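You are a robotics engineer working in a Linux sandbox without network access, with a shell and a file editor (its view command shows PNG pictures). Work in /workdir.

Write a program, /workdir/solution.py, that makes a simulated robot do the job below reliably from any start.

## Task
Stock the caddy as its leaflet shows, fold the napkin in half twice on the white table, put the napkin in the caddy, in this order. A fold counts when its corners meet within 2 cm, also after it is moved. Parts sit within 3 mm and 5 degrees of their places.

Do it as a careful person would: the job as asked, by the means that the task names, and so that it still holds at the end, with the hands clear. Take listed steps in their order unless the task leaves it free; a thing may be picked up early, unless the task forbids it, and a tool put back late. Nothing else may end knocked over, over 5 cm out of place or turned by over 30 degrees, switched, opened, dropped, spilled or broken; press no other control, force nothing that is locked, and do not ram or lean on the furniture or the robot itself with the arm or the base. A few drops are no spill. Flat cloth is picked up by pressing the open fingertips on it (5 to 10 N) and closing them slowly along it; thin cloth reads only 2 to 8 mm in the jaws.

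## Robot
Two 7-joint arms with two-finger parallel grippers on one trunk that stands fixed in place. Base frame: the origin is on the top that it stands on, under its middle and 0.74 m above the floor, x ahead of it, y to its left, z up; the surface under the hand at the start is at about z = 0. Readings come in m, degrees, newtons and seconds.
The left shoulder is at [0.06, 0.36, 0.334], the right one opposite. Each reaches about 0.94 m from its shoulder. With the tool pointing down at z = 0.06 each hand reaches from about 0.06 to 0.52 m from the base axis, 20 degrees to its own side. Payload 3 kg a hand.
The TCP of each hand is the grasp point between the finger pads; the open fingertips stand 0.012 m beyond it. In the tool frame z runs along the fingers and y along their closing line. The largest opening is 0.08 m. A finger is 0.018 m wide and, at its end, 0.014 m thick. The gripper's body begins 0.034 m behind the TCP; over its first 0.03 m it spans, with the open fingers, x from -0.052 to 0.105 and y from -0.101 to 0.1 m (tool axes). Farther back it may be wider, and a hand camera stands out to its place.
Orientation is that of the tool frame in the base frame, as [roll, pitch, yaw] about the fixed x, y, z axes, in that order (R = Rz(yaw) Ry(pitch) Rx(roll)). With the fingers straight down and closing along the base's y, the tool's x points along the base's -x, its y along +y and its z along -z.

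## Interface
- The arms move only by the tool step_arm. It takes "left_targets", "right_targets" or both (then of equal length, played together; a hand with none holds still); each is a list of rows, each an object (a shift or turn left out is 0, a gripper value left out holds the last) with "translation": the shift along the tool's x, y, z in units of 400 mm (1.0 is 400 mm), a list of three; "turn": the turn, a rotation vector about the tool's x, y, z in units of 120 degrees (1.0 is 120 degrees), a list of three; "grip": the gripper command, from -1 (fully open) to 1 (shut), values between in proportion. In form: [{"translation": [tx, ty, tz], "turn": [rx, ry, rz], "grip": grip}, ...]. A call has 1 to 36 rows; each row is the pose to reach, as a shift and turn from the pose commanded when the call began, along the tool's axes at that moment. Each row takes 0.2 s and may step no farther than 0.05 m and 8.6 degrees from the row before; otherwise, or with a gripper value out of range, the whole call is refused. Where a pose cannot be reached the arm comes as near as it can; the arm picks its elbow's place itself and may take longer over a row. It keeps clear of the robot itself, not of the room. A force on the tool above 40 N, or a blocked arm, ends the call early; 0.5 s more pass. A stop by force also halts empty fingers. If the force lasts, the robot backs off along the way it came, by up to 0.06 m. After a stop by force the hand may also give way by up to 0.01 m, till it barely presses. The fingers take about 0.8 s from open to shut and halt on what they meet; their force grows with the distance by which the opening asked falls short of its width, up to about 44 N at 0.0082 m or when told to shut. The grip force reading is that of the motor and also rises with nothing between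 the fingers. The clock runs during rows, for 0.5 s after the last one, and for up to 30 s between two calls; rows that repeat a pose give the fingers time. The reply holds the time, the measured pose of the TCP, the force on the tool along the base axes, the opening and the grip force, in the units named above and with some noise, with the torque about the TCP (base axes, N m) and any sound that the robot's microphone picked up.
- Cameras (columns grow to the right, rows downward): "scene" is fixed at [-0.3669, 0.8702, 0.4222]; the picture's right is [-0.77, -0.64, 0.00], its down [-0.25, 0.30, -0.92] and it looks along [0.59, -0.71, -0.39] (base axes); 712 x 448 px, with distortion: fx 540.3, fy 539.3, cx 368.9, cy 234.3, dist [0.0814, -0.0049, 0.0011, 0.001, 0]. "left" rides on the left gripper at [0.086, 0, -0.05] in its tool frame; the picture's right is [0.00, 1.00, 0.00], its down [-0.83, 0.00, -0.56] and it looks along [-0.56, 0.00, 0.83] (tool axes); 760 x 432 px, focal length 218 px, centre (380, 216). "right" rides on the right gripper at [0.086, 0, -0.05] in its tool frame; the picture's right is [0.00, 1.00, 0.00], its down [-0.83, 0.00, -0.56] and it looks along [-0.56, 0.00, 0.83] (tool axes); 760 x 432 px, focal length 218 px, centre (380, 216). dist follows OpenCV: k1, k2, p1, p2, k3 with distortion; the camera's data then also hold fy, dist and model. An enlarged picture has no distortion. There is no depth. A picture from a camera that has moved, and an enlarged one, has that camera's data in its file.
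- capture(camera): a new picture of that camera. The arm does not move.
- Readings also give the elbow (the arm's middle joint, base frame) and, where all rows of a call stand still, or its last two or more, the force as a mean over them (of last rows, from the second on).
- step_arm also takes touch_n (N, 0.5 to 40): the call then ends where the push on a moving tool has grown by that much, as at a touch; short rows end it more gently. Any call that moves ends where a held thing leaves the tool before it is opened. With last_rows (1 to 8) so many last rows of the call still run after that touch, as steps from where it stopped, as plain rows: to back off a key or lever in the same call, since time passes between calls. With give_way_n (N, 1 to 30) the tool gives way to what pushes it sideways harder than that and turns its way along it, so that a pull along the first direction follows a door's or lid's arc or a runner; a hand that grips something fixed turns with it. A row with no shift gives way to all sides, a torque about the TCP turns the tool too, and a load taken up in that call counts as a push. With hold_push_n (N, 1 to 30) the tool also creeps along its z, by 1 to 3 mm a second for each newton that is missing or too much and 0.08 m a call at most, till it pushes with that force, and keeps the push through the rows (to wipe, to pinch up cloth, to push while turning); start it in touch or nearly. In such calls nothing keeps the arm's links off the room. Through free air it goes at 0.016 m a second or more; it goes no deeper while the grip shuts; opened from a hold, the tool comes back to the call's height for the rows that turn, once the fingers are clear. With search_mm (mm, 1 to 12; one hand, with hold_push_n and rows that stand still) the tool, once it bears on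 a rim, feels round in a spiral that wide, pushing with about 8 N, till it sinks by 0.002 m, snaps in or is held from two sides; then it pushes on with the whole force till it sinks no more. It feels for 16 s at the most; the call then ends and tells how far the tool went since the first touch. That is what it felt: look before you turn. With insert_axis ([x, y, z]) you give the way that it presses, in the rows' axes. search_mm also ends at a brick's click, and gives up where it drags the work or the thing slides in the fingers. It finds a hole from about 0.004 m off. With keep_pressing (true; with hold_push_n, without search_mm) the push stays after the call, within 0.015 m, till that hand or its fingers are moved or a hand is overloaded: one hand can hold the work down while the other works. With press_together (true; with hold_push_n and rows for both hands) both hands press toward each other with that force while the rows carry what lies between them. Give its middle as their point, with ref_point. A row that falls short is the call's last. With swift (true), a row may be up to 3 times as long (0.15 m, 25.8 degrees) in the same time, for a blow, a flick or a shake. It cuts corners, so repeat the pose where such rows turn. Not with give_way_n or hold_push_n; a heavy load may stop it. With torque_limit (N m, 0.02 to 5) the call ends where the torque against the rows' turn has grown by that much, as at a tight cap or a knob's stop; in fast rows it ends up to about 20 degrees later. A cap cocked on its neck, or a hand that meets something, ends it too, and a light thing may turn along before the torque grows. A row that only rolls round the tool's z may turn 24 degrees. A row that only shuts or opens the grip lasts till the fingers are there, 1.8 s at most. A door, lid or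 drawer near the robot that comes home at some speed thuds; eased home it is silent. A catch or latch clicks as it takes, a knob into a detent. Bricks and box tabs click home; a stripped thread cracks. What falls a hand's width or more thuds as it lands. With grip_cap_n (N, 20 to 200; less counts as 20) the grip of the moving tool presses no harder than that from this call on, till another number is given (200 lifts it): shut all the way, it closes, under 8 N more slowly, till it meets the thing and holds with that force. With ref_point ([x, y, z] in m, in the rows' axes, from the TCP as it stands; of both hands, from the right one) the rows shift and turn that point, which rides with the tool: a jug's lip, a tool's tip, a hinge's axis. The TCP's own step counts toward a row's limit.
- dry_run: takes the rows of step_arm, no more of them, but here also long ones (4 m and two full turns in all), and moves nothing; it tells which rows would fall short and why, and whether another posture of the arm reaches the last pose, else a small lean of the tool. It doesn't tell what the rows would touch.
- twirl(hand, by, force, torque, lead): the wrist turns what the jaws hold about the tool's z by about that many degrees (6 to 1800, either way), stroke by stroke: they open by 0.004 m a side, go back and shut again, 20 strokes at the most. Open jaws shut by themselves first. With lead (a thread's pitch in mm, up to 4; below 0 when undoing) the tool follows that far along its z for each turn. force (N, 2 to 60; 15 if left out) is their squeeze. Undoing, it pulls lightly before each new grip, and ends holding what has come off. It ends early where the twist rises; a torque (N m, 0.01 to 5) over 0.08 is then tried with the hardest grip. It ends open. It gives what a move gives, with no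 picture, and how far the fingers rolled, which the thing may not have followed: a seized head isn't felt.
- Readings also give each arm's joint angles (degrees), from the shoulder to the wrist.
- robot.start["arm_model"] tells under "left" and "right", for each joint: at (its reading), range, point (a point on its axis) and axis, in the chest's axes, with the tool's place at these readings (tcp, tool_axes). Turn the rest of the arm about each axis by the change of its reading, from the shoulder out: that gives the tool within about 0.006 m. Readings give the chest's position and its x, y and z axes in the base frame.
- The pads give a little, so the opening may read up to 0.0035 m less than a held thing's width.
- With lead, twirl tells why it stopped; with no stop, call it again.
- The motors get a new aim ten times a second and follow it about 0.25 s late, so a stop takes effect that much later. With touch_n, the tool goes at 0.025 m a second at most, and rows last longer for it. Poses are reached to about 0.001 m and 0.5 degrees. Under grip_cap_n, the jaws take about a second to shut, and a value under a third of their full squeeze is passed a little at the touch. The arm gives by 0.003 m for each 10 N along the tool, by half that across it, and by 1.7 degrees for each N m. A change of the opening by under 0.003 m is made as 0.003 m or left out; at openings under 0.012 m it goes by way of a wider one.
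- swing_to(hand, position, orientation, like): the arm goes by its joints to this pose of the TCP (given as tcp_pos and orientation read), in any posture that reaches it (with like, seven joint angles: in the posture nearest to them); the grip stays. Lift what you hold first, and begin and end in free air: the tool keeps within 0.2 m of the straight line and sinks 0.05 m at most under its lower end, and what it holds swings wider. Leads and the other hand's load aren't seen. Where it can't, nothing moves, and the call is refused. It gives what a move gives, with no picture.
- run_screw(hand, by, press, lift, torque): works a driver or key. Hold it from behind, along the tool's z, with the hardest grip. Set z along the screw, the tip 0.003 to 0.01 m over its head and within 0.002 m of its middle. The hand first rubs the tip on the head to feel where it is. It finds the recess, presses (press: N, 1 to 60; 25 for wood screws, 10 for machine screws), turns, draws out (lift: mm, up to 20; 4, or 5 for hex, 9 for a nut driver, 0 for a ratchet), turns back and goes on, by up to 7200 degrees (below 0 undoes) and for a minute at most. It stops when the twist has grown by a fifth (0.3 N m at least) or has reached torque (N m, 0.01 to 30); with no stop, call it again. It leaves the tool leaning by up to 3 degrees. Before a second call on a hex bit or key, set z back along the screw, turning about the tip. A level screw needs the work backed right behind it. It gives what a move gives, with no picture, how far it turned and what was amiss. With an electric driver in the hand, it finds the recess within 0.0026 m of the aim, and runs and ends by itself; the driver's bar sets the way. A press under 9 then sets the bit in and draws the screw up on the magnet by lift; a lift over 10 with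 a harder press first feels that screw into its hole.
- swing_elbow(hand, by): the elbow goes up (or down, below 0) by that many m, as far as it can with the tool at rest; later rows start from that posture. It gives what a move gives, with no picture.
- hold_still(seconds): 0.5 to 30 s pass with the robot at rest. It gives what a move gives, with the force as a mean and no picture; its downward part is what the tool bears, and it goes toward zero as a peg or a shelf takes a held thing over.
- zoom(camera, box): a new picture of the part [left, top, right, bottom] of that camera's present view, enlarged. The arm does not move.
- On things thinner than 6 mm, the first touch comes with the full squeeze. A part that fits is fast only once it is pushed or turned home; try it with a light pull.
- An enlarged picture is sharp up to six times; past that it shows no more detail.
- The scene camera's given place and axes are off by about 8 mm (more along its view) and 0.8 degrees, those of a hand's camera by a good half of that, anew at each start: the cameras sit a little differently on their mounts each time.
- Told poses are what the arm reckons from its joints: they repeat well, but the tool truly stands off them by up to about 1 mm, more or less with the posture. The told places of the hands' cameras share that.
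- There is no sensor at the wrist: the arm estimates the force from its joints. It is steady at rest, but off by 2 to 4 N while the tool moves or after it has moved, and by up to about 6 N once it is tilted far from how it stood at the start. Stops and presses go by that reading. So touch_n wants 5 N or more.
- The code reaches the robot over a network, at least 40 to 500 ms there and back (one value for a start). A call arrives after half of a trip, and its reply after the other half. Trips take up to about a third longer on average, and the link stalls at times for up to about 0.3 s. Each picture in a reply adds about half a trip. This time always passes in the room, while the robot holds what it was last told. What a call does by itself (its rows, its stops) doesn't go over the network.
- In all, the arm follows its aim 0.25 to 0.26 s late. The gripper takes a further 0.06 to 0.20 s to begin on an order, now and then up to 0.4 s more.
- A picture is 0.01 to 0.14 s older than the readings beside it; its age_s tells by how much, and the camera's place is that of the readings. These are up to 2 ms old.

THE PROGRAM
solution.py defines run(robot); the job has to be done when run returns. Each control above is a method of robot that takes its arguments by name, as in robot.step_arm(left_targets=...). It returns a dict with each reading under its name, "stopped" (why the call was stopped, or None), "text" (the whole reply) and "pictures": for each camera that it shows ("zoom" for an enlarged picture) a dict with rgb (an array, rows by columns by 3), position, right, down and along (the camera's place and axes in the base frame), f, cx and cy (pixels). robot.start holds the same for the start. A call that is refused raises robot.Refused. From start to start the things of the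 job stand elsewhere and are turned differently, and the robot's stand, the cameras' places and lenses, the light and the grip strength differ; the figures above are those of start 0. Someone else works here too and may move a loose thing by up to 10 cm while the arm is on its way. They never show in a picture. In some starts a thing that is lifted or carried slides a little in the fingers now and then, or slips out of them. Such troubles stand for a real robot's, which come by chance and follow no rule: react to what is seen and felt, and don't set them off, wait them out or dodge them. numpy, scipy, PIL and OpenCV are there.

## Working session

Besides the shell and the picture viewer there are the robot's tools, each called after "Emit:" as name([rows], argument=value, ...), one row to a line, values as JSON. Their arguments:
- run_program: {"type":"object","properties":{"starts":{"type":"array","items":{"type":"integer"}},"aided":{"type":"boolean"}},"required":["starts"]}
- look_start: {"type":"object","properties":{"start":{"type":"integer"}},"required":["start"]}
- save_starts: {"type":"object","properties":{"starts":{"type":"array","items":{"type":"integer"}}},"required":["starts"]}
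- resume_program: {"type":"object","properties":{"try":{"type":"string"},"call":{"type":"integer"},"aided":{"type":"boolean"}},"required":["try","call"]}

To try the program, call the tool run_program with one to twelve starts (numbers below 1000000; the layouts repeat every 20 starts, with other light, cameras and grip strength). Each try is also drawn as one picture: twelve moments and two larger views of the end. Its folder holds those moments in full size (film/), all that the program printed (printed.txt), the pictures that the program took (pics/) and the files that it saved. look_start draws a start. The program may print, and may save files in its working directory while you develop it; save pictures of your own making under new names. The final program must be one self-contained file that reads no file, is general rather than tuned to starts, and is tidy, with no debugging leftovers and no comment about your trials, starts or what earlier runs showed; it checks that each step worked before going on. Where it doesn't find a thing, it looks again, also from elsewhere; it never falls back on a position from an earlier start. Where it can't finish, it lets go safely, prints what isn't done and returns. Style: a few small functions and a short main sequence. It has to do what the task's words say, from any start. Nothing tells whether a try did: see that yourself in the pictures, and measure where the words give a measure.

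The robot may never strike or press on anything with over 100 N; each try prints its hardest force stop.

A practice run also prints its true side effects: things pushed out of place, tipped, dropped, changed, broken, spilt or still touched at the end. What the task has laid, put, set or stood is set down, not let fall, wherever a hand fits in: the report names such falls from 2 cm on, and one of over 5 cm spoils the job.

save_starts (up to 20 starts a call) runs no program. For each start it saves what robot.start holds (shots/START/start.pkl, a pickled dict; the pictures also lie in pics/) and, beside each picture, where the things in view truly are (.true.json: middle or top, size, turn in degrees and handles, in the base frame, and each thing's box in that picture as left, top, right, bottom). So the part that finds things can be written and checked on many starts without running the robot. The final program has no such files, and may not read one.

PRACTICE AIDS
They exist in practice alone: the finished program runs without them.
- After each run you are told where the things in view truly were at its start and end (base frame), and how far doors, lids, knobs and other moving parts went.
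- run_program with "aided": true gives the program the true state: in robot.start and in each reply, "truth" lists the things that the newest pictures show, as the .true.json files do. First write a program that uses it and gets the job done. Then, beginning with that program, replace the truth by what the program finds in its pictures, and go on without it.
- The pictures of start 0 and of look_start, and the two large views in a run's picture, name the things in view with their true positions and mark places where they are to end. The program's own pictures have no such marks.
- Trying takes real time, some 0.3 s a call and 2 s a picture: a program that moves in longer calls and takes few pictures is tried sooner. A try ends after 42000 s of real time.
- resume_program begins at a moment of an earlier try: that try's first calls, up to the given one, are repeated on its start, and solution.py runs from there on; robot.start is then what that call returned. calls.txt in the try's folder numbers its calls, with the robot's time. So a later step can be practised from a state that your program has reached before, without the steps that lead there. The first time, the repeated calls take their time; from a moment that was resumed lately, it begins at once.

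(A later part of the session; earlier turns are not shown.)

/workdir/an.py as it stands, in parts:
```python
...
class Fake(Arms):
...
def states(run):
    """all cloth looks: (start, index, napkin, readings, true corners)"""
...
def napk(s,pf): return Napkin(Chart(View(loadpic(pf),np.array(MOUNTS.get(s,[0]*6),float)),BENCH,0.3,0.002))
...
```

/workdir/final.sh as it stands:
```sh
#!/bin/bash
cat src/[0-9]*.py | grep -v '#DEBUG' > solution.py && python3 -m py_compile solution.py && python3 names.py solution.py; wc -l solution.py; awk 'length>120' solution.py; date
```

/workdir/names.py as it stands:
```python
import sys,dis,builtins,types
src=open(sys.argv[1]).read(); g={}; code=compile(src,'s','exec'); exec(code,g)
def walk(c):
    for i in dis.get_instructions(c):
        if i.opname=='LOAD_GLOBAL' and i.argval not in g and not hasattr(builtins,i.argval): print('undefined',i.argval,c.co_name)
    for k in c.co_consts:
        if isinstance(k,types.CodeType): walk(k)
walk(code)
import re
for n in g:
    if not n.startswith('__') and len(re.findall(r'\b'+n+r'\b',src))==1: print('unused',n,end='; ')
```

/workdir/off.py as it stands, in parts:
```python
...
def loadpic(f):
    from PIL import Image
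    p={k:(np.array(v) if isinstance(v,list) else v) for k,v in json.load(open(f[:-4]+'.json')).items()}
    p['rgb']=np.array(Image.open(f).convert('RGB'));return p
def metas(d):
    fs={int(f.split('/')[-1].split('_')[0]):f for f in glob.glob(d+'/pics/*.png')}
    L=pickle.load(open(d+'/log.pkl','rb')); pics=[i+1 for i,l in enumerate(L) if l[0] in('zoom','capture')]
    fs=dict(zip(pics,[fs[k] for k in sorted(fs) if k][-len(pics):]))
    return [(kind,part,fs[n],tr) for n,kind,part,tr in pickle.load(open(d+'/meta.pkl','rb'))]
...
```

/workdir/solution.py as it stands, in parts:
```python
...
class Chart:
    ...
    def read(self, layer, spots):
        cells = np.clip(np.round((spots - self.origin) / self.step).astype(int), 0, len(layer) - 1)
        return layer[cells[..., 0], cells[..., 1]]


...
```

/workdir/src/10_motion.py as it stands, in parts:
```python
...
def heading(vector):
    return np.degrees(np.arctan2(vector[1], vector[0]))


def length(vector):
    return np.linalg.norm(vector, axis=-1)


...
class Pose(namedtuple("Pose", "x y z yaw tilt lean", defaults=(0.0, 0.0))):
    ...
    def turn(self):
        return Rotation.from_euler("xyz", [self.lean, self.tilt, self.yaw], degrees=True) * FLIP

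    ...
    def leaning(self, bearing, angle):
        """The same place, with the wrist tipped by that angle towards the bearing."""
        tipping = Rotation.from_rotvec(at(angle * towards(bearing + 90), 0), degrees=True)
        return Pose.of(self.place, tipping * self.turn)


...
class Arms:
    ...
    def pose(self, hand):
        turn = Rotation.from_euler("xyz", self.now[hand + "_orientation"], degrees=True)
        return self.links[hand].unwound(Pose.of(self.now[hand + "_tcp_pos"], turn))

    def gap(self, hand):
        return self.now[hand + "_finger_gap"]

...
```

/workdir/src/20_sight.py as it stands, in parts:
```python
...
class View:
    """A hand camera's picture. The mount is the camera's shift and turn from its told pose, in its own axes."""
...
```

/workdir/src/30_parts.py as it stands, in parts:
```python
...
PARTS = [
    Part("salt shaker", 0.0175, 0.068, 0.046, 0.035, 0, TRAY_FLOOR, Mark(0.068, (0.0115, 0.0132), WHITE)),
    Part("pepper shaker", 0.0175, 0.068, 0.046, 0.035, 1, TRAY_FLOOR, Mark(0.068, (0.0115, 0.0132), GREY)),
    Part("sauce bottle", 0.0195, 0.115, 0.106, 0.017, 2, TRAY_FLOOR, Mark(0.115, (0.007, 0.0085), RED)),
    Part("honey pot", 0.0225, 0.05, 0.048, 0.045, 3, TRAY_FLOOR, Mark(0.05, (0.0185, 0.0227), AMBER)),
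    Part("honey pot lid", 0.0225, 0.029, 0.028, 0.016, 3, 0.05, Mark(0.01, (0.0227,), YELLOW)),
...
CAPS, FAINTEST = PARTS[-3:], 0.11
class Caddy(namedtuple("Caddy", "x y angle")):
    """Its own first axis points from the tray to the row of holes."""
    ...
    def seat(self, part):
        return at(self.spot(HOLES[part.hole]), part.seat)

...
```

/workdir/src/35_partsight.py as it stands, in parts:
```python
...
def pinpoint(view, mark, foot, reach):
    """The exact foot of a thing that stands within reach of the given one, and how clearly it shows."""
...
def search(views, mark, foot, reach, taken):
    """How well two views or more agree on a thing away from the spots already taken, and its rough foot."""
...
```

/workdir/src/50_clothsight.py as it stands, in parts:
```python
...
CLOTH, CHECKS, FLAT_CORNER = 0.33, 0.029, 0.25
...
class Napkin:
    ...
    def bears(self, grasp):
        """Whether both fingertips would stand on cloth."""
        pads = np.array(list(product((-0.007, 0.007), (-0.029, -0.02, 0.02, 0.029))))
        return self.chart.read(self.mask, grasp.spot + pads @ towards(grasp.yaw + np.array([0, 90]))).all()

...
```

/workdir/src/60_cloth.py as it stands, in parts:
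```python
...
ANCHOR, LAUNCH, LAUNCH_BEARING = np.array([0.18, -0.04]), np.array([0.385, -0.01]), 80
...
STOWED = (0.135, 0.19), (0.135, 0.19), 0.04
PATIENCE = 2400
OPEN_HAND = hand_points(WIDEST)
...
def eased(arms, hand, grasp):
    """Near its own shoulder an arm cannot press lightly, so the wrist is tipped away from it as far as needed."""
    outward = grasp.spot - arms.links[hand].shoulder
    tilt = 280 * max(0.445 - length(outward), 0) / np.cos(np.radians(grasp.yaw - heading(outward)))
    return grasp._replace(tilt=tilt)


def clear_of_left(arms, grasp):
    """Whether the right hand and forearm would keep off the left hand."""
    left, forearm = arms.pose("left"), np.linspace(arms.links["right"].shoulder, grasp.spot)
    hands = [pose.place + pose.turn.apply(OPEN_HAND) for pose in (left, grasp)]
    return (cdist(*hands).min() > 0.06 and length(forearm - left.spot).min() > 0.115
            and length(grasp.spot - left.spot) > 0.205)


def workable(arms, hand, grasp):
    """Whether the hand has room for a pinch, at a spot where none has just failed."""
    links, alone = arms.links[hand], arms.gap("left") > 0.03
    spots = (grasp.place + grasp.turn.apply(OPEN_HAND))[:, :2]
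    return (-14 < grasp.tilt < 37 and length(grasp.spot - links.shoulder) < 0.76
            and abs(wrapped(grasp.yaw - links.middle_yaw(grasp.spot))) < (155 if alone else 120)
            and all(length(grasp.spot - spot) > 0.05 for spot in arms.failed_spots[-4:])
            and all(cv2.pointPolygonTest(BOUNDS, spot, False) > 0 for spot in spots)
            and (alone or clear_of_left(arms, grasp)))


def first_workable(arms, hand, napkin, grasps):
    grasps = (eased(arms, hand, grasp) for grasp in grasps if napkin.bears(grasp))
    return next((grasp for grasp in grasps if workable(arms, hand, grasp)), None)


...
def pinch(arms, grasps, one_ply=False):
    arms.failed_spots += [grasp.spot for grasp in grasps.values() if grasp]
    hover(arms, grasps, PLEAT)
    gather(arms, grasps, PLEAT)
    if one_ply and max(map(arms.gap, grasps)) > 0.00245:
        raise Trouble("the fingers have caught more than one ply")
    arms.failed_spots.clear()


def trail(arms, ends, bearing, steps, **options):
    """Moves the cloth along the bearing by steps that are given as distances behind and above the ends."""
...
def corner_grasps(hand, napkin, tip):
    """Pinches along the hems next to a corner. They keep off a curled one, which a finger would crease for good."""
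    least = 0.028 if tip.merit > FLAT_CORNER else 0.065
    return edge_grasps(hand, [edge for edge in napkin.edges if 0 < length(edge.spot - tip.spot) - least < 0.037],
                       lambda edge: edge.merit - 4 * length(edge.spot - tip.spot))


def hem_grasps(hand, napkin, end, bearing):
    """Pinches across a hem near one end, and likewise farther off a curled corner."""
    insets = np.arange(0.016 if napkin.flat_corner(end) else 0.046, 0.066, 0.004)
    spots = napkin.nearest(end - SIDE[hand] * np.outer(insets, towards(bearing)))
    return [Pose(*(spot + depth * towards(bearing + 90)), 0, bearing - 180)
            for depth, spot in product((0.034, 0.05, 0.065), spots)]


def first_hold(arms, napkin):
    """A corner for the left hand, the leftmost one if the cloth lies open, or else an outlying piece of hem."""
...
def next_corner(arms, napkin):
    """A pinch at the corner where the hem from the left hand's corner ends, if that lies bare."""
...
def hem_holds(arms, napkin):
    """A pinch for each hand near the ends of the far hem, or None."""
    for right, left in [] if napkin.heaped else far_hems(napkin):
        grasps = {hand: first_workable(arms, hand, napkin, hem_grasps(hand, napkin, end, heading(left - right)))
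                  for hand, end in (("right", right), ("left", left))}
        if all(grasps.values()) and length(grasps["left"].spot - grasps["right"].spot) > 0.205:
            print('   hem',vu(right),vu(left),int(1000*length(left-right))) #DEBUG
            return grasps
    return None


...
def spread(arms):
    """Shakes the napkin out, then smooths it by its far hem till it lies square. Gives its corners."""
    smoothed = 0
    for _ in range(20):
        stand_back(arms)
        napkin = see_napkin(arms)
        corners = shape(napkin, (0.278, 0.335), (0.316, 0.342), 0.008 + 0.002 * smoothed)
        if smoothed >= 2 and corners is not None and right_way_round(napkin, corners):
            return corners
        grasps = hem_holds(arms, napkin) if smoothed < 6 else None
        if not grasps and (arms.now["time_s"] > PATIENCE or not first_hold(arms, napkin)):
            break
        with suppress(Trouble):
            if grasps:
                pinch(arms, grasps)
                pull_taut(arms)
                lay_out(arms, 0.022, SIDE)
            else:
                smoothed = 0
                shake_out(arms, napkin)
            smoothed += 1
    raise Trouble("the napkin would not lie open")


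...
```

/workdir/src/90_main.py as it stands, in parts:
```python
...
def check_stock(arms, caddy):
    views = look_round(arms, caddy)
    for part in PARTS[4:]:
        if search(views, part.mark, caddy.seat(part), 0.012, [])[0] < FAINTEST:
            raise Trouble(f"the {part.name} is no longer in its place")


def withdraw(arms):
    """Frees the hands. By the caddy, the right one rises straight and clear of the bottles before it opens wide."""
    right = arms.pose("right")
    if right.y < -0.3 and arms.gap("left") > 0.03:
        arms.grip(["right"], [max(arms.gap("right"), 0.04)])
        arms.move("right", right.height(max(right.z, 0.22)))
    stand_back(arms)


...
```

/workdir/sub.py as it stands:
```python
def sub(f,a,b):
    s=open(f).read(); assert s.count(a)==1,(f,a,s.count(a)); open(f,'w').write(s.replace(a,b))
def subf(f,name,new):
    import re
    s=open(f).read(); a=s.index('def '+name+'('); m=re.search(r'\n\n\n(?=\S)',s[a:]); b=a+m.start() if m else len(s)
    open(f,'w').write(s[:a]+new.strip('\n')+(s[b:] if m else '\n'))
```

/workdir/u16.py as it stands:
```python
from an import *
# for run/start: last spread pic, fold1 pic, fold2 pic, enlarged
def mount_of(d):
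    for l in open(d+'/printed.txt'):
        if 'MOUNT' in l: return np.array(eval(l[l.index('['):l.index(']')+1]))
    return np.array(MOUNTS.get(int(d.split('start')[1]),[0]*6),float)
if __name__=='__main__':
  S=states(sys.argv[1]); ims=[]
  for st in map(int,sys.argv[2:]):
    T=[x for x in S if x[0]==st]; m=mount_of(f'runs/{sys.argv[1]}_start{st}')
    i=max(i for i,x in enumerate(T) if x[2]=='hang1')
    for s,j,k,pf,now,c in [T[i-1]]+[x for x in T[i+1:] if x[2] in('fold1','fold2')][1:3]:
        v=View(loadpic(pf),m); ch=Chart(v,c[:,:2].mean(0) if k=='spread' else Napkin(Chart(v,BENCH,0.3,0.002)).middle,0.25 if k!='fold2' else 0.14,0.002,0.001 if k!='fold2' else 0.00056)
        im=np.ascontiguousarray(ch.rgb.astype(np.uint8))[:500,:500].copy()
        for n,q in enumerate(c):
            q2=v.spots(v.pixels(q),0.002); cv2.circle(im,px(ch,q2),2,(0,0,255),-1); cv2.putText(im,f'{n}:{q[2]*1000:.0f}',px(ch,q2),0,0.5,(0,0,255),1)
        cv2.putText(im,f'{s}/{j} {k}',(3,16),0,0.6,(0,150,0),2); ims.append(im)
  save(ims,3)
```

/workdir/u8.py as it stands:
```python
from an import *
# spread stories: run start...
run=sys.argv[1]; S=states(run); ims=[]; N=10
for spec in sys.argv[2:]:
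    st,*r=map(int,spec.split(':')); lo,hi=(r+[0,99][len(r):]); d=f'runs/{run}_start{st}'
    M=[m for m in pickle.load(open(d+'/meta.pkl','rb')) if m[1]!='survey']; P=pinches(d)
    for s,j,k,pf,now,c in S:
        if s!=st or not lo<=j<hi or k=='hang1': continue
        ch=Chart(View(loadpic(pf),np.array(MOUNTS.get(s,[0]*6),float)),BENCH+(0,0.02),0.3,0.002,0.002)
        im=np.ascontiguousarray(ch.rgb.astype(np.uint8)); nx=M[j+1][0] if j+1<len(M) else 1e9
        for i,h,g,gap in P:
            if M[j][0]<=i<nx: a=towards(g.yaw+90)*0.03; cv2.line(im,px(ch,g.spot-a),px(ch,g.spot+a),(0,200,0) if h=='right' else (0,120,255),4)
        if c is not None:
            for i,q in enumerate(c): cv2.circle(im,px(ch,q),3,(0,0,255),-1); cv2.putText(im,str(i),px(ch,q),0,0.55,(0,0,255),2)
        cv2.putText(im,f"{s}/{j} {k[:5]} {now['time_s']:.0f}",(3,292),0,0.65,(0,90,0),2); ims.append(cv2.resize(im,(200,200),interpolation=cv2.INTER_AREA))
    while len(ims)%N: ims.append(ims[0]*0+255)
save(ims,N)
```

```bash
cd /workdir && cat sq.py | head -30; ./final.sh; cat > u27.py <<'E'
from u16 import *
for d in sorted(glob.glob('runs/117_start*'))+sorted(glob.glob('runs/116_start*')):
    T=[x for x in metas(d)]
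    idx=[i for i,x in enumerate(T) if x[0]=='survey'][-4:]
    if idx[-1]<len(T)-4: continue
    m=mount_of(d); views=[View(loadpic(T[i][2]),m) for i in idx]; c=Caddy(0.357,-0.52,0)
    print(d[5:],[np.round(sorted(pinpoint(v,p.mark,c.seat(p),0.005)[1] for v in views),2).tolist() for p in PARTS[4:]])
E
python3 u27.py
```

```text
from viz import *
def seq(d,kinds=None,sel=slice(None),reach=0.3,step=0.002,mid=(0.38,-0.135)):
    ims=[]
    for k,p,f,tr in [m for m in metas(d) if m[0]!='survey' and (kinds is None or m[0] in kinds)][sel]:
        v=View(loadpic(f),np.zeros(6)); c=Chart(v,mid,reach,0.002,step)
        im=np.ascontiguousarray(c.rgb.astype(np.uint8))
        for t in [t for t in tr or [] if t['name']=='napkin']:
            for i,q in enumerate(t['own_corners']):
                cv2.circle(im,px(c,q),3,(0,0,255),1); cv2.putText(im,str(i),px(c,q),0,0.45,(0,0,255),1)
        cv2.putText(im,d.split('_')[-1]+' '+f.split('/')[-1][:3]+' '+k,(3,12),0,0.4,(0,255,0),1); ims.append(im)
    return ims
def drawg(im,c,g,col):
    if g is None: return
    a,b=towards(g.yaw+90)*0.03,towards(g.yaw+180)*0.025
    cv2.line(im,px(c,g.spot-a),px(c,g.spot+a),col,5); cv2.line(im,px(c,g.spot),px(c,g.spot+b),col,2)
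def napof(d,i,s=None):
    k,p,f,tr=[m for m in metas(d) if m[0]!='survey'][i]
    return Napkin(Chart(View(loadpic(f),np.array(MOUNTS.get(int(d.split('start')[1]),[0]*6),float)),BENCH,0.3,0.002))
def pinches(d):
    L=pickle.load(open(d+'/log.pkl','rb')); out=[]
    for i,(n,kw,now) in enumerate(L):
        if n=='step_arm' and kw.get('hold_push_n')==8:
            b=L[i-1][2]
            for h in SIDE:
                if h+'_targets' in kw:
                    yaw=(Rotation.from_euler('xyz',b[h+'_orientation'],degrees=True)*FLIP).as_euler('xyz',degrees=True)[2]
                    out.append((i,h,Pose(*b[h+'_tcp_pos'],yaw),now[h+'_finger_gap']))
    return out
def story(d,kinds=('spread','fold1','fold2','carry'),reach=0.28,step=0.002,mid=(0.36,-0.135)):
    M=[m for m in pickle.load(open(d+'/meta.pkl','rb'))]; ms=[(a[0],)+b for a,b in zip(M,metas(d)) if b[0] in kinds]; P=pinches(d); ims=[]
1414 solution.py
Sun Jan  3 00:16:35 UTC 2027
117_start100 [[0.20000000298023224, 0.23999999463558197, 0.4099999964237213, 0.4300000071525574], [0.07000000029802322, 0.14000000059604645, 0.5699999928474426, 0.6600000262260437], [0.5699999928474426, 0.6299999952316284, 0.6499999761581421, 0.6800000071525574], [0.0, 0.6399999856948853, 0.6899999976158142, 0.699999988079071]]
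117_start106 [[0.2199999988079071, 0.25999999046325684, 0.3400000035762787, 0.36000001430511475], [0.05000000074505806, 0.1899999976158142, 0.5299999713897705, 0.6200000047683716], [0.5600000023841858, 0.6299999952316284, 0.6299999952316284, 0.6600000262260437], [0.0, 0.5899999737739563, 0.6299999952316284, 0.6600000262260437]]
117_start70 [[0.09000000357627869, 0.18000000715255737, 0.33000001311302185, 0.4099999964237213], [0.0, 0.05999999865889549, 0.5699999928474426, 0.6100000143051147], [0.44999998807907104, 0.5899999737739563, 0.6100000143051147, 0.6899999976158142], [0.0, 0.36000001430511475, 0.4000000059604645, 0.6000000238418579]]
117_start94 [[0.1899999976158142, 0.23000000417232513, 0.41999998688697815, 0.44999998807907104], [0.07999999821186066, 0.11999999731779099, 0.6499999761581421, 0.7400000095367432], [0.550000011920929, 0.6700000166893005, 0.699999988079071, 0.7200000286102295], [0.0, 0.6899999976158142, 0.6899999976158142, 0.6899999976158142]]
117_start95 [[0.20000000298023224, 0.23999999463558197, 0.3499999940395355, 0.4399999976158142], [0.07000000029802322, 0.23000000417232513, 0.5799999833106995, 0.6600000262260437], [0.5799999833106995, 0.6399999856948853, 0.6600000262260437, 0.6700000166893005], [0.0, 0.6399999856948853, 0.6499999761581421, 0.6700000166893005]]
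117_start99 [[0.1599999964237213, 0.20999999344348907, 0.3499999940395355, 0.46000000834465027], [0.07000000029802322, 0.09000000357627869, 0.6000000238418579, 0.6800000071525574], [0.5400000214576721, 0.6700000166893005, 0.6800000071525574, 0.7099999785423279], [0.0, 0.6299999952316284, 0.6800000071525574, 0.6800000071525574]]
116_start102 [[0.15000000596046448, 0.25999999046325684, 0.4000000059604645, 0.4000000059604645], [0.07000000029802322, 0.12999999523162842, 0.6100000143051147, 0.699999988079071], [0.5799999833106995, 0.6800000071525574, 0.7200000286102295, 0.7300000190734863], [0.0, 0.6399999856948853, 0.6600000262260437, 0.6700000166893005]]
116_start103 [[0.15000000596046448, 0.2199999988079071, 0.36000001430511475, 0.44999998807907104], [0.0, 0.11999999731779099, 0.6700000166893005, 0.7300000190734863], [0.5600000023841858, 0.5600000023841858, 0.699999988079071, 0.7099999785423279], [0.0, 0.4099999964237213, 0.5699999928474426, 0.6499999761581421]]
116_start104 [[0.11999999731779099, 0.30000001192092896, 0.4000000059604645, 0.4399999976158142], [0.07999999821186066, 0.12999999523162842, 0.6100000143051147, 0.6899999976158142], [0.5699999928474426, 0.6499999761581421, 0.6600000262260437, 0.6700000166893005], [0.0, 0.5299999713897705, 0.6299999952316284, 0.6800000071525574]]
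116_start105 [[0.1599999964237213, 0.1899999976158142, 0.36000001430511475, 0.4000000059604645], [0.0, 0.14000000059604645, 0.5899999737739563, 0.6800000071525574], [0.550000011920929, 0.6100000143051147, 0.6700000166893005, 0.6700000166893005], [0.0, 0.46000000834465027, 0.6000000238418579, 0.6299999952316284]]
116_start106 [[0.20999999344348907, 0.23999999463558197, 0.3799999952316284, 0.5], [0.009999999776482582, 0.1899999976158142, 0.550000011920929, 0.6100000143051147], [0.5799999833106995, 0.6200000047683716, 0.6399999856948853, 0.6800000071525574], [0.0, 0.009999999776482582, 0.10999999940395355, 0.20000000298023224]]
116_start108 [[0.1599999964237213, 0.20000000298023224, 0.3400000035762787, 0.4099999964237213], [0.0, 0.12999999523162842, 0.5699999928474426, 0.6100000143051147], [0.5699999928474426, 0.5799999833106995, 0.6200000047683716, 0.6800000071525574], [0.0, 0.6000000238418579, 0.6299999952316284, 0.6299999952316284]]
116_start110 [[0.17000000178813934, 0.3100000023841858, 0.4000000059604645, 0.4699999988079071], [0.07000000029802322, 0.09000000357627869, 0.6399999856948853, 0.7099999785423279], [0.5699999928474426, 0.6700000166893005, 0.6700000166893005, 0.6899999976158142], [0.0, 0.5899999737739563, 0.6399999856948853, 0.699999988079071]]
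116_start111 [[0.20999999344348907, 0.2199999988079071, 0.41999998688697815, 0.41999998688697815], [0.0, 0.1599999964237213, 0.6200000047683716, 0.6800000071525574], [0.6100000143051147, 0.6100000143051147, 0.6700000166893005, 0.699999988079071], [0.0, 0.49000000953674316, 0.6399999856948853, 0.6600000262260437]]
116_start112 [[0.09000000357627869, 0.27000001072883606, 0.3700000047683716, 0.4399999976158142], [0.05999999865889549, 0.07000000029802322, 0.6399999856948853, 0.699999988079071], [0.550000011920929, 0.6800000071525574, 0.6800000071525574, 0.6899999976158142], [0.0, 0.49000000953674316, 0.6499999761581421, 0.6899999976158142]]
116_start113 [[0.17000000178813934, 0.23000000417232513, 0.3799999952316284, 0.44999998807907104], [0.07000000029802322, 0.10999999940395355, 0.6100000143051147, 0.6600000262260437], [0.5799999833106995, 0.6499999761581421, 0.6499999761581421, 0.6800000071525574], [0.0, 0.6200000047683716, 0.6200000047683716, 0.6399999856948853]]
```

```bash
cd /workdir && python3 - <<'E'
from sub import *
sub('src/90_main.py','''        if search(views, part.mark, caddy.seat(part), 0.012, [])[0] < FAINTEST:''','''        if max(pinpoint(view, part.mark, caddy.seat(part), 0.005)[1] for view in views) < 0.28:''')
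E
./final.sh; python3 u8.py 116 102:0:13 103:0:10 105:0:22 111:0:12
```

```text
1414 solution.py
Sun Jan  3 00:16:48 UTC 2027
```

View /workdir/view/m.jpg

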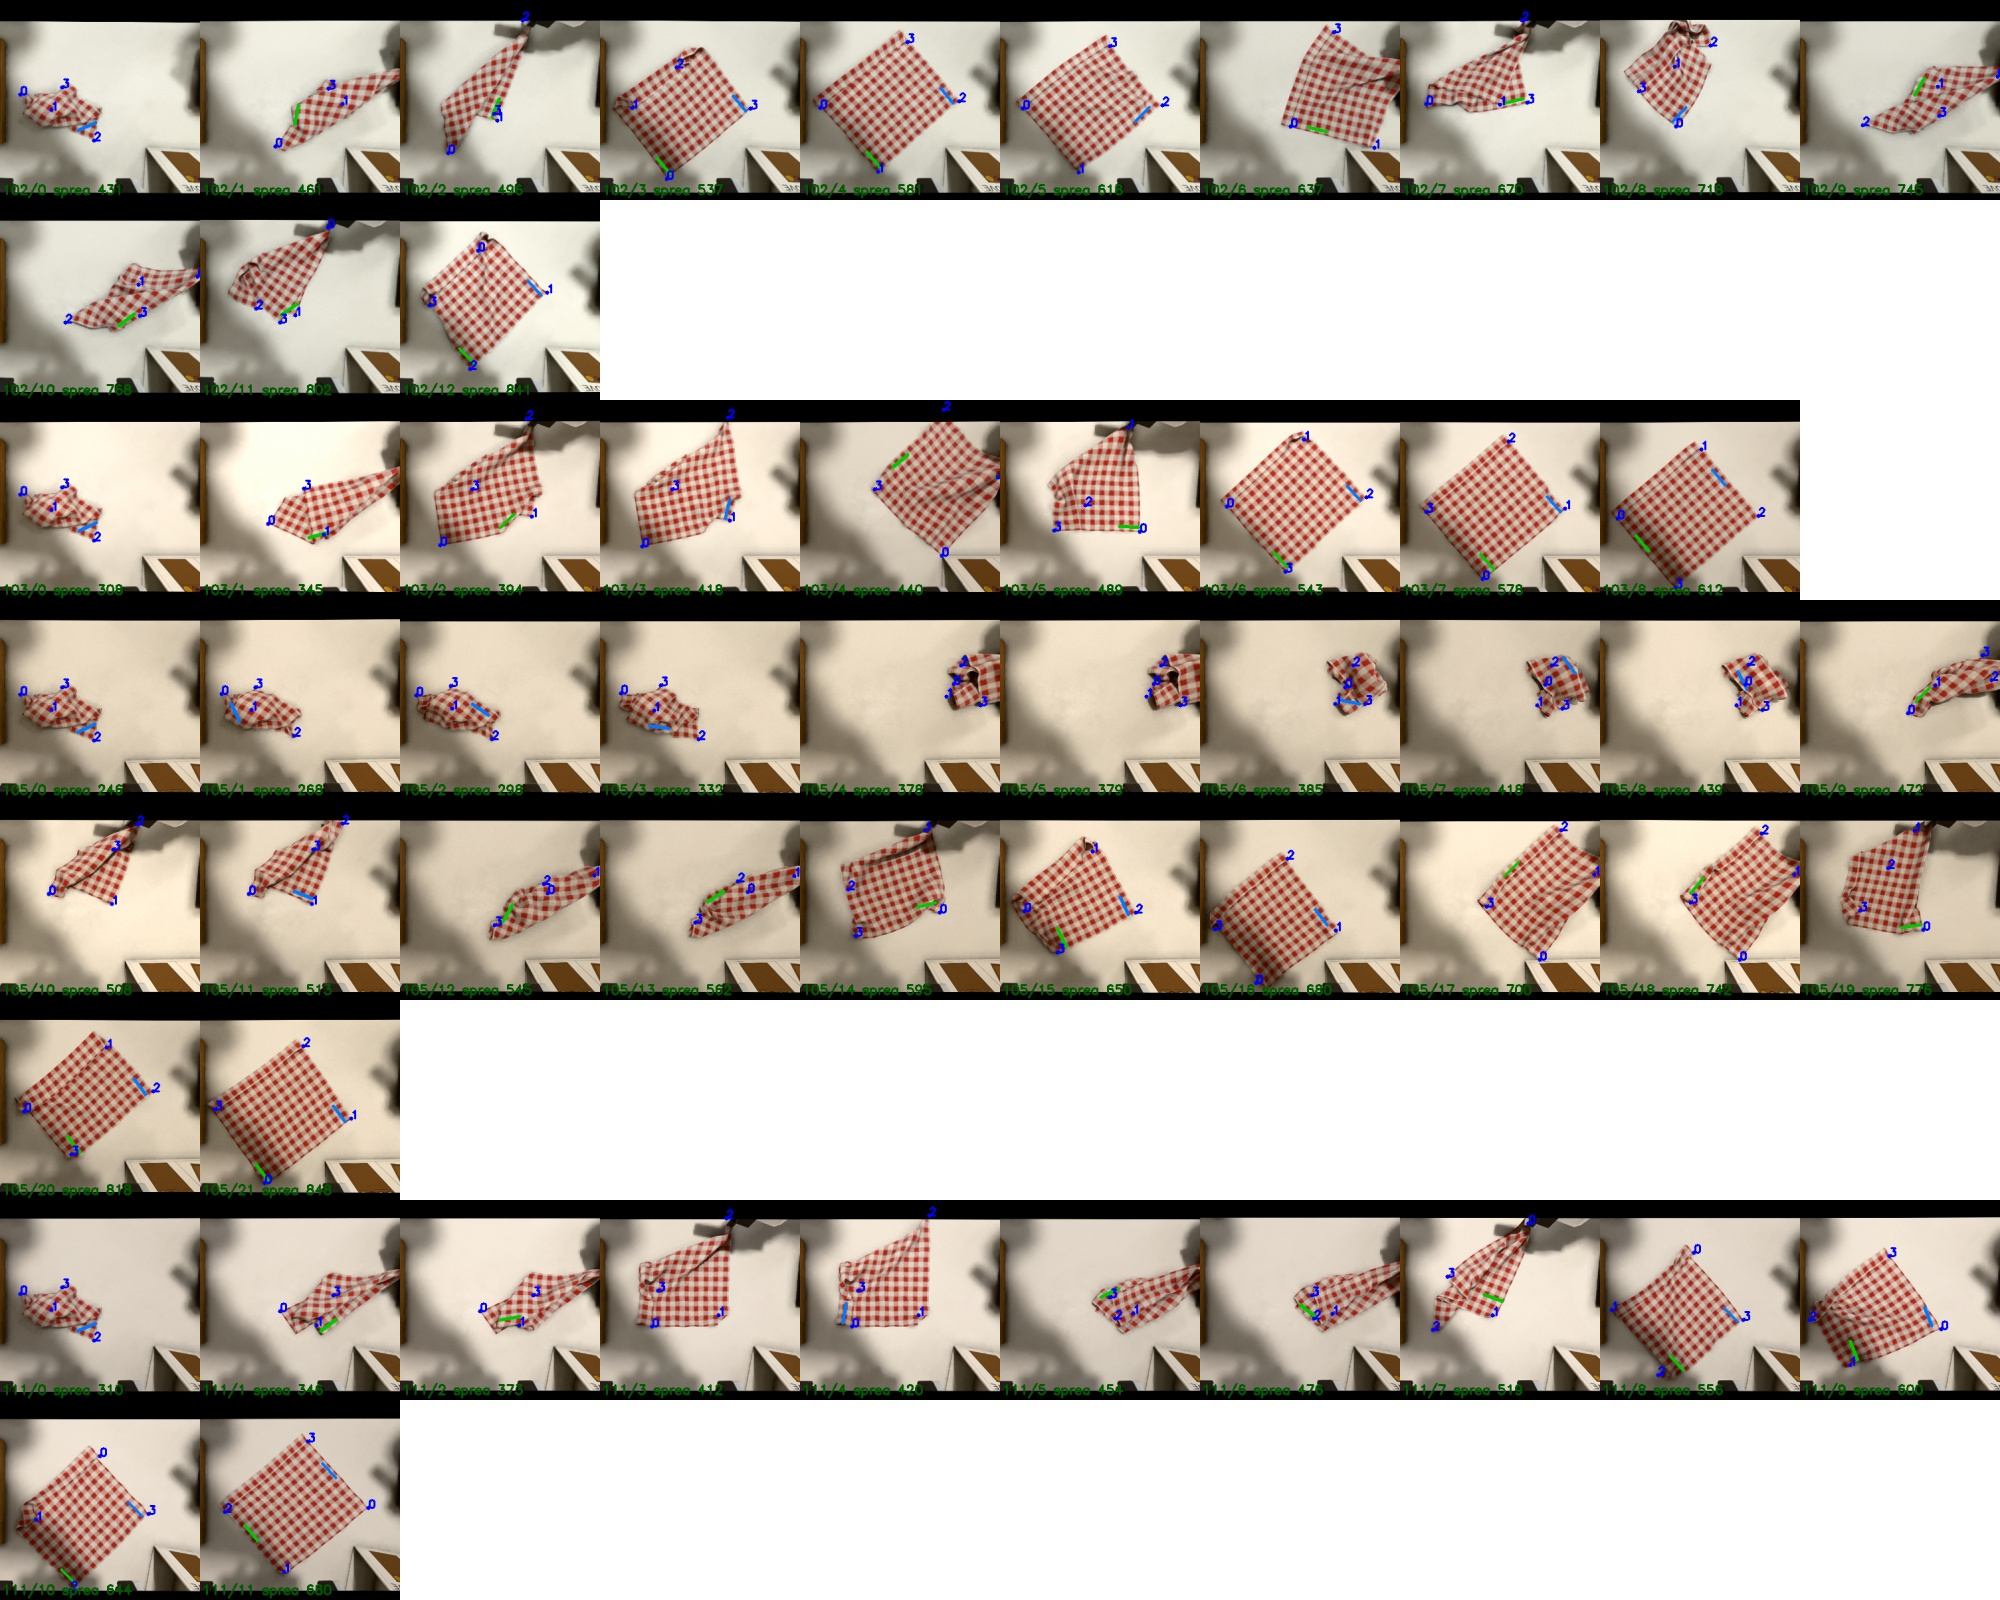

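```bash
cd /workdir && cat > u28.py <<'E'
from an import *
for s,j,k,pf,now,c in states('116')+states('112'):
    a=Fake(now)
    if k=='spread' and a.gap('left')<0.01 and length(a.pose('left').spot-ANCHOR)<0.012:
        n=napk(s,pf)
        if s<102: now=dict(now); p=a.pose('left').leaning(90,10); now['left_orientation']=p.turn.as_euler('xyz',degrees=True); a=Fake(now)
        if next_corner(a,n) is None:
            held=a.pose('left').spot
            print(s,j,'A%.2f'%(n.area/CLOTH**2),'true',[(round(1000*length(q[:2]-held)),round(heading(q[:2]-held))) for q in c])
            for t in n.tips:
                d,h=length(t.spot-held),heading(t.spot-held)
                if d>0.15:
                    gs=(hem_grasps('right',n,t.spot,heading(held-t.spot)) if t.merit<FLAT_CORNER else [])+corner_grasps('right',n,t)
                    why=[]
                    for g in gs:
                        if not n.bears(g): why.append('b'); continue
                        g=eased(a,'right',g); left=a.pose('left'); hands=[p.place+p.turn.apply(OPEN_HAND) for p in (left,g)]
                        why.append('OK' if workable(a,'right',g) else 't' if not -14<g.tilt<37 else 'd%d'%(1000*length(g.spot-held)) if length(g.spot-held)<0.205 else 'c%d'%(1000*cdist(*hands).min()) if not clear_of_left(a,g) else '?')
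                    print('    tip',round(1000*d),round(h),'%.2f'%t.merit,' '.join(why[-14:]))
E
python3 u28.py
```

```text
105 10 A0.31 true [(291, -51), (216, -10), (46, 126), (58, -36)]
    tip 216 -11 0.33 d177 d177 d197 t d168 d168 t t d161 d161 d154 t t t
    tip 292 -52 0.21 t t b b b b t t t t t t t t
    tip 269 -44 0.02 t t t t t t b b b b t t t t
    tip 231 -62 -0.14 b b b b b b b b t t b b b b
107 3 A0.40 true [(424, -37), (271, -21), (34, 167), (263, -51)]
    tip 423 -37 0.38 t t OK ? t t OK ? t t OK ? t t
    tip 349 -51 0.06 t t b b t t t t t t t t t t
    tip 351 -24 -0.01 b b b b OK ? OK ? OK ? b b b b
109 9 A0.43 true [(265, -73), (214, -9), (73, -10), (134, -26)]
    tip 264 -76 0.30 b b t t t t t t t t t t t t
    tip 217 -5 0.05 d144 d144 t t d136 d136 t t d131 d131 t t d124 d124
    tip 228 -12 0.03 d166 d166 d158 d158 t t d152 d152 d144 d144 t t t t
    tip 240 -81 -0.05 t t t t t t t t t t t t t t
109 25 A0.36 true [(319, -58), (304, -63), (101, 11), (92, 13)]
    tip 318 -58 0.12 t t t t b b b b t t t t b b
    tip 305 -72 0.26 t t t t t t t t t t b b t t
    tip 315 -67 -0.25 t t t t t t t t t t t t t t
111 3 A0.59 true [(356, -38), (247, -5), (46, 175), (265, -49)]
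    tip 380 -44 0.35 t t t t t t OK t OK OK OK OK OK OK
    tip 271 -70 -0.04 t t t t t t t t t t t t t t
    tip 248 2 0.00 OK OK d164 d164 d156 d156 OK OK OK OK OK OK d148 d148
    tip 278 -5 -0.04 c47 c47 OK OK OK OK d197 d197 d189 d189 OK OK d181 d181
100 6 A0.60 true [(333, -15), (75, 40), (126, 4), (313, -59)]
    tip 333 -15 0.39 OK ? OK OK OK OK OK ? OK ? OK OK OK ?
    tip 314 -60 0.10 t t t t b b t t t t t t t t
    tip 297 -65 -0.28 t t t t t t t t t t t t t t
100 17 A0.58 true [(362, -36), (171, 24), (4, 163), (255, -65)]
    tip 293 -71 0.28 t t t t t t t t t t t t t t
    tip 172 23 0.11 d190 d190 d193 d193 d199 d199 d91 t d203 d203 d83 t d75 t
    tip 365 -36 0.31 OK ? t t t t OK ? OK ? t t OK ?
90 25 A0.34 true [(16, 131), (251, -45), (356, -23), (290, -52)]
    tip 302 -63 0.08 t t t t t t t t t t t t t t
    tip 352 -24 0.32 b b OK t b b OK OK b b b b OK OK
    tip 372 -29 0.01 t t t t t t OK t OK t OK t OK t
90 29 A0.60 true [(37, -156), (237, 1), (376, -52), (226, -38)]
    tip 371 -51 0.36 t t OK t OK t t t b b t t t t
    tip 258 -73 0.04 t t t t t t t t t t t t t t
    tip 231 10 -0.03 d155 d155 OK OK d147 d147 d139 d139 OK OK OK OK d131 d131
    tip 256 2 -0.03 d187 d187 OK OK d179 d179 OK OK OK OK d171 d171 d163 d163
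91 5 A0.67 true [(50, 49), (312, -60), (377, -21), (171, 32)]
    tip 372 -21 0.37 OK ? OK ? OK ? OK ? OK ? OK ? OK ?
    tip 181 37 0.31 d174 d174 d171 d171 d139 d139 d172 d172 d129 d129 d120 d120 d179 d179
    tip 302 -66 0.23 t t t t t t t t t t t t t t
    tip 309 -60 -0.23 t t t t t t t t t t t t t t
94 2 A0.37 true [(407, -27), (271, -40), (34, 148), (267, -47)]
    tip 407 -26 0.39 OK ? OK ? t ? OK ? b b b b b b
    tip 365 -20 0.03 t t t t OK ? OK ? OK ? OK ? OK ?
    tip 305 -51 -0.17 t t t t t t t t t t t t t t
    tip 153 -21 -0.03 d87 t d78 t d56 t OK t OK t OK ? OK ?
    tip 202 -20 -0.01 d121 t OK ? d127 t d136 t d100 t OK ? d110 t
95 2 A0.67 true [(423, -22), (184, 16), (34, 150), (271, -72)]
    tip 270 -73 0.35 t t t t t t t t t t t t t t
    tip 422 -22 0.39 OK ? OK ? OK ? OK ? OK ? OK ? OK ?
    tip 186 15 0.29 d157 t d197 d197 b b d143 t d204 d204 d140 t OK ?
95 5 A0.45 true [(299, -57), (165, -4), (142, 52), (237, -39)]
    tip 298 -57 0.41 t t t t t t t t t t t t t t
    tip 193 6 0.31 d155 d155 d176 d176 d147 d147 d175 t d175 t d140 d140 d131 d131
    tip 232 -80 0.23 t t t t b b t t t t t t t t
    tip 236 -39 -0.26 d181 t b b d179 t d178 t d177 t b b b b
97 27 A0.33 true [(308, -48), (81, 32), (110, 26), (304, -60)]
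    tip 308 -60 0.09 b b t t b b b b t t t t t t
    tip 308 -47 0.27 OK t OK t t t b b t t b b b b
97 43 A0.35 true [(190, -26), (308, -58), (150, -4), (57, 35)]
    tip 306 -57 0.24 t t t t b b b b t t t t t t
    tip 190 -26 0.16 b b d116 t b b b b b b b b b b
    tip 270 -69 -0.12 b b b b b b t t t t t t t t
98 25 A0.54 true [(281, -43), (192, 23), (32, 107), (283, -47)]
    tip 277 -71 0.18 t t t t t t t t t t t t t t
    tip 191 24 0.31 d162 d162 d154 d154 d185 d185 d145 d145 d187 d187 d137 d137 d127 d127
    tip 313 -39 -0.05 OK OK OK OK OK OK t t t t t t t t
    tip 284 -65 -0.14 t t t t t t t t t t t t t t
98 28 A0.29 true [(244, -51), (136, 26), (45, -121), (133, -63)]
    tip 245 -43 0.06 t t t t b b t t t t t t t t
    tip 245 -51 -0.04 d188 t t t t t t t t t t t t t
    tip 216 -59 -0.09 d188 t t t t t t t t t t t t t
    tip 218 -39 -0.22 t t t t t t b b t t t t t t
```

```bash
cd /workdir && python3 - <<'E'
from sub import *
f='src/60_cloth.py'
sub(f,'''    """Whether the hand has room for a pinch, at a spot where none has just failed."""''','''    """Whether the hand has room for a pinch."""''')
sub(f,'''            and all(length(grasp.spot - spot) > 0.05 for spot in arms.failed_spots[-4:])
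''','')
subf(f,'first_workable','''def first_workable(arms, hand, napkin, grasps, berth=0.05):
    """The first of these pinches that can be made away from where one has just failed, or None."""
    grasps = (eased(arms, hand, grasp) for grasp in grasps
              if napkin.bears(grasp) and all(length(grasp.spot - spot) > berth for spot in arms.failed_spots[-4:]))
    return next((grasp for grasp in grasps if workable(arms, hand, grasp)), None)
''')
sub(f,'''        grasps = {hand: first_workable(arms, hand, napkin, hem_grasps(hand, napkin, end, heading(left - right)))
''','''        grasps = {hand: first_workable(arms, hand, napkin, hem_grasps(hand, napkin, end, heading(left - right)), 0.01)
''')
sub(f,'if smoothed < 6 else None','if smoothed < 6 and len(arms.failed_spots) < 4 else None')
sub(f,'PATIENCE = 2400','PATIENCE = 3000')
sub('src/90_main.py','''    withdraw(arms)
    with suppress(Trouble):
        if see_napkin''','''    arms.failed_spots.clear()
    withdraw(arms)
    with suppress(Trouble):
        if see_napkin''')
E
./final.sh; sed -n 1,56p src/20_sight.py; sed -n '/the job/,$p' solution.py | tail -80; grep -n "print\|open(" solution.py; python3 - <<'E'
from an import *
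import inspect
print('berth' in inspect.getsource(first_workable))
for s,j,k,pf,now,c in states('116'):
    if (s,j)==(102,5):
        a=Fake(now); n=napk(s,pf); g=hem_holds(a,n); print(g)
        a.failed_spots=[x.spot for x in g.values()]; print(hem_holds(a,n)); print(first_hold(a,n))
E
```

```text
1416 solution.py
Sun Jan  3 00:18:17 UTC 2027


# ---------------------------------------------------------------- sight

EYE = np.array([0.086, 0.0, -0.05])
EYE_AXES = np.array([[0.0, 1.0, 0.0], [-0.827, 0.0, -0.562], [-0.562, 0.0, 0.827]])
FOCAL, FRAME = 218, np.array([760, 432])


class View:
    """A hand camera's picture. The mount is the camera's shift and turn from its told pose, in its own axes."""

    def __init__(self, picture, mount):
        self.rgb = np.asarray(picture["rgb"], np.float32)
        self.white = np.median(self.rgb[self.rgb[..., 2] >= np.percentile(self.rgb[..., 2], 85)], 0)
        self.told = np.array(picture["position"]), np.array([picture[key] for key in ("right", "down", "along")])
        self.focal, self.centre = picture["f"], np.array([picture["cx"], picture["cy"]])
        self.remount(mount)

    def remount(self, mount):
        place, axes = self.told
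        self.place = place + mount[:3] @ axes
        self.axes = Rotation.from_rotvec(mount[3:]).as_matrix() @ axes

    def pixels(self, points):
        seen = (points - self.place) @ self.axes.T
        return seen[..., :2] / np.maximum(seen[..., 2:], 1e-3) * self.focal + self.centre

    def spots(self, pixels, z):
        """Where the rays through these pixels meet a level plane."""
        rays = (pixels - self.centre) / self.focal @ self.axes[:2] + self.axes[2]
        return self.place[:2] + rays[..., :2] * ((z - self.place[2]) / rays[..., 2])[..., None]


class Chart:
    """A level plane of a view redrawn from straight above, rows along x and columns along y."""

    def __init__(self, view, middle, reach, z, step=0.001):
        self.origin, self.step = np.asarray(middle) - reach, step
        count = int(2 * reach / step) + 1
        self.grid = self.origin + step * np.dstack(np.indices((count, count)))
        pixels = view.pixels(np.dstack([self.grid, np.full((count, count), z)]))
        self.rgb = cv2.remap(view.rgb, pixels.astype(np.float32), None, cv2.INTER_LINEAR)
        self.logs = np.log((cv2.GaussianBlur(self.rgb, (0, 0), 1) + 6) / (view.white + 6))

    @property
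    def shades(self):
        """Red over green, green over blue and brightness, as logarithms that are zero for white."""
        return np.dstack([-np.diff(self.logs), self.logs[..., 1]])

    def outline(self, mask):
        contours, _ = cv2.findContours(mask.astype(np.uint8), cv2.RETR_EXTERNAL, cv2.CHAIN_APPROX_NONE)
        return self.origin + self.step * max(contours, key=cv2.contourArea)[:, 0, ::-1]

    def read(self, layer, spots):
        cells = np.clip(np.round((spots - self.origin) / self.step).astype(int), 0, len(layer) - 1)
# ---------------------------------------------------------------- the job

def fold_napkin(arms):
    """Leaves the napkin folded twice, with the corner where its creases meet turned towards the caddy."""
    fold_first(arms, spread(arms))
    corners = lying(arms, *STRIP)
    slide(arms, corners.mean(0), STRIP_MIDDLE, wrapped(STRIP_BEARING - crosswise(corners)))
    fold_second(arms, lying(arms, *STRIP))
    corners = lying(arms, *SQUARE)
    if length(corners[2:].mean(0) - corners[:2].mean(0)) > CLOTH / 2 + 0.009:
        raise Trouble("the halves of the second fold are unequal")
    slide(arms, corners.mean(0), LAUNCH, wrapped(LAUNCH_BEARING - heading(corners.mean(0) - corners[0])))
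    stand_back(arms)


def check_tray(arms, caddy):
    corners = shape(see_tray(arms, caddy), *STOWED, caddy.angle)
    if corners is None or caddy.beyond(corners, TRAY_SIZE, TRAY_MIDDLE).max() > 0.015:
        raise Trouble("the napkin does not lie neatly in the tray")


def check_stock(arms, caddy):
    views = look_round(arms, caddy)
    for part in PARTS[4:]:
        if max(pinpoint(view, part.mark, caddy.seat(part), 0.005)[1] for view in views) < 0.28:
            raise Trouble(f"the {part.name} is no longer in its place")


def withdraw(arms):
    """Frees the hands. By the caddy, the right one rises straight and clear of the bottles before it opens wide."""
    right = arms.pose("right")
    if right.y < -0.3 and arms.gap("left") > 0.03:
        arms.grip(["right"], [max(arms.gap("right"), 0.04)])
        arms.move("right", right.height(max(right.z, 0.22)))
    stand_back(arms)


def bring_back(arms, caddy):
    """Gets the napkin onto the bench again. If it does not show there, it is looked for by the caddy."""
    arms.failed_spots.clear()
    withdraw(arms)
    with suppress(Trouble):
        if see_napkin(arms).outline[:, 1].min() > -0.38:
            return
    fetch(arms, caddy)


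def serve_napkin(arms, caddy):
    for tries_left in range(9, -1, -1):
        try:
            fold_napkin(arms)
            caddy = survey(arms, [], caddy)[0]
            stow(arms, caddy)
            check_tray(arms, caddy)
            return caddy
        except Trouble:
            if not tries_left or arms.now["time_s"] > PATIENCE:
                raise
        with suppress(Trouble):
            bring_back(arms, caddy)


def run(robot):
    arms, undone = Arms(robot), "the caddy is not fully stocked, and the napkin is neither folded nor put in"
    try:
        arms.swing("left", ASIDE["left"])
        caddy = stock_caddy(arms)
        undone = "the napkin does not lie folded twice in the caddy"
        arms.move("right", arms.pose("right").height(0.22), gap=WIDEST)
        caddy = serve_napkin(arms, caddy)
        undone = "the caddy is not fully stocked"
        check_stock(arms, caddy)
        print("Done: the caddy is stocked and the folded napkin lies in it.")
    except Trouble as trouble:
        with suppress(Trouble):
            withdraw(arms)
        print(f"Not done: {undone}, because {trouble}.")
804:        """Whether the print runs out in a narrow red strip along this hem. At the opposite hem it does not."""
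1412:        print("Done: the caddy is stocked and the folded napkin lies in it.")
1416:        print(f"Not done: {undone}, because {trouble}.")
True
   hem [134, -174] [142, 142] 315
{'right': Pose(x=np.float64(0.5404189910055158), y=np.float64(-0.16720023492405586), z=0, yaw=np.float64(-51.42516221481205), tilt=np.float64(0.0), lean=0.0), 'left': Pose(x=np.float64(0.37941899100551596), y=np.float64(0.030799765075944154), z=0, yaw=np.float64(-51.42516221481205), tilt=np.float64(0.0), lean=0.0)}
   hem [134, -174] [142, 142] 315
{'right': Pose(x=np.float64(0.5324189910055159), y=np.float64(-0.15520023492405585), z=0, yaw=np.float64(-51.42516221481205), tilt=np.float64(0.0), lean=0.0), 'left': Pose(x=np.float64(0.38741899100551597), y=np.float64(0.0217997650759442), z=0, yaw=np.float64(-51.42516221481205), tilt=np.float64(0.0), lean=0.0)}
Pose(x=np.float64(0.4255132355211418), y=np.float64(0.011274899964804163), z=0, yaw=np.float64(225.64374571417534), tilt=np.float64(-0.0), lean=0.0)
```

```bash
cd /workdir && wc -l solution.py && python3 -c "import ast;ast.parse(open('solution.py').read())" && grep -c DEBUG solution.py
```

```text
1416 solution.py
0
```

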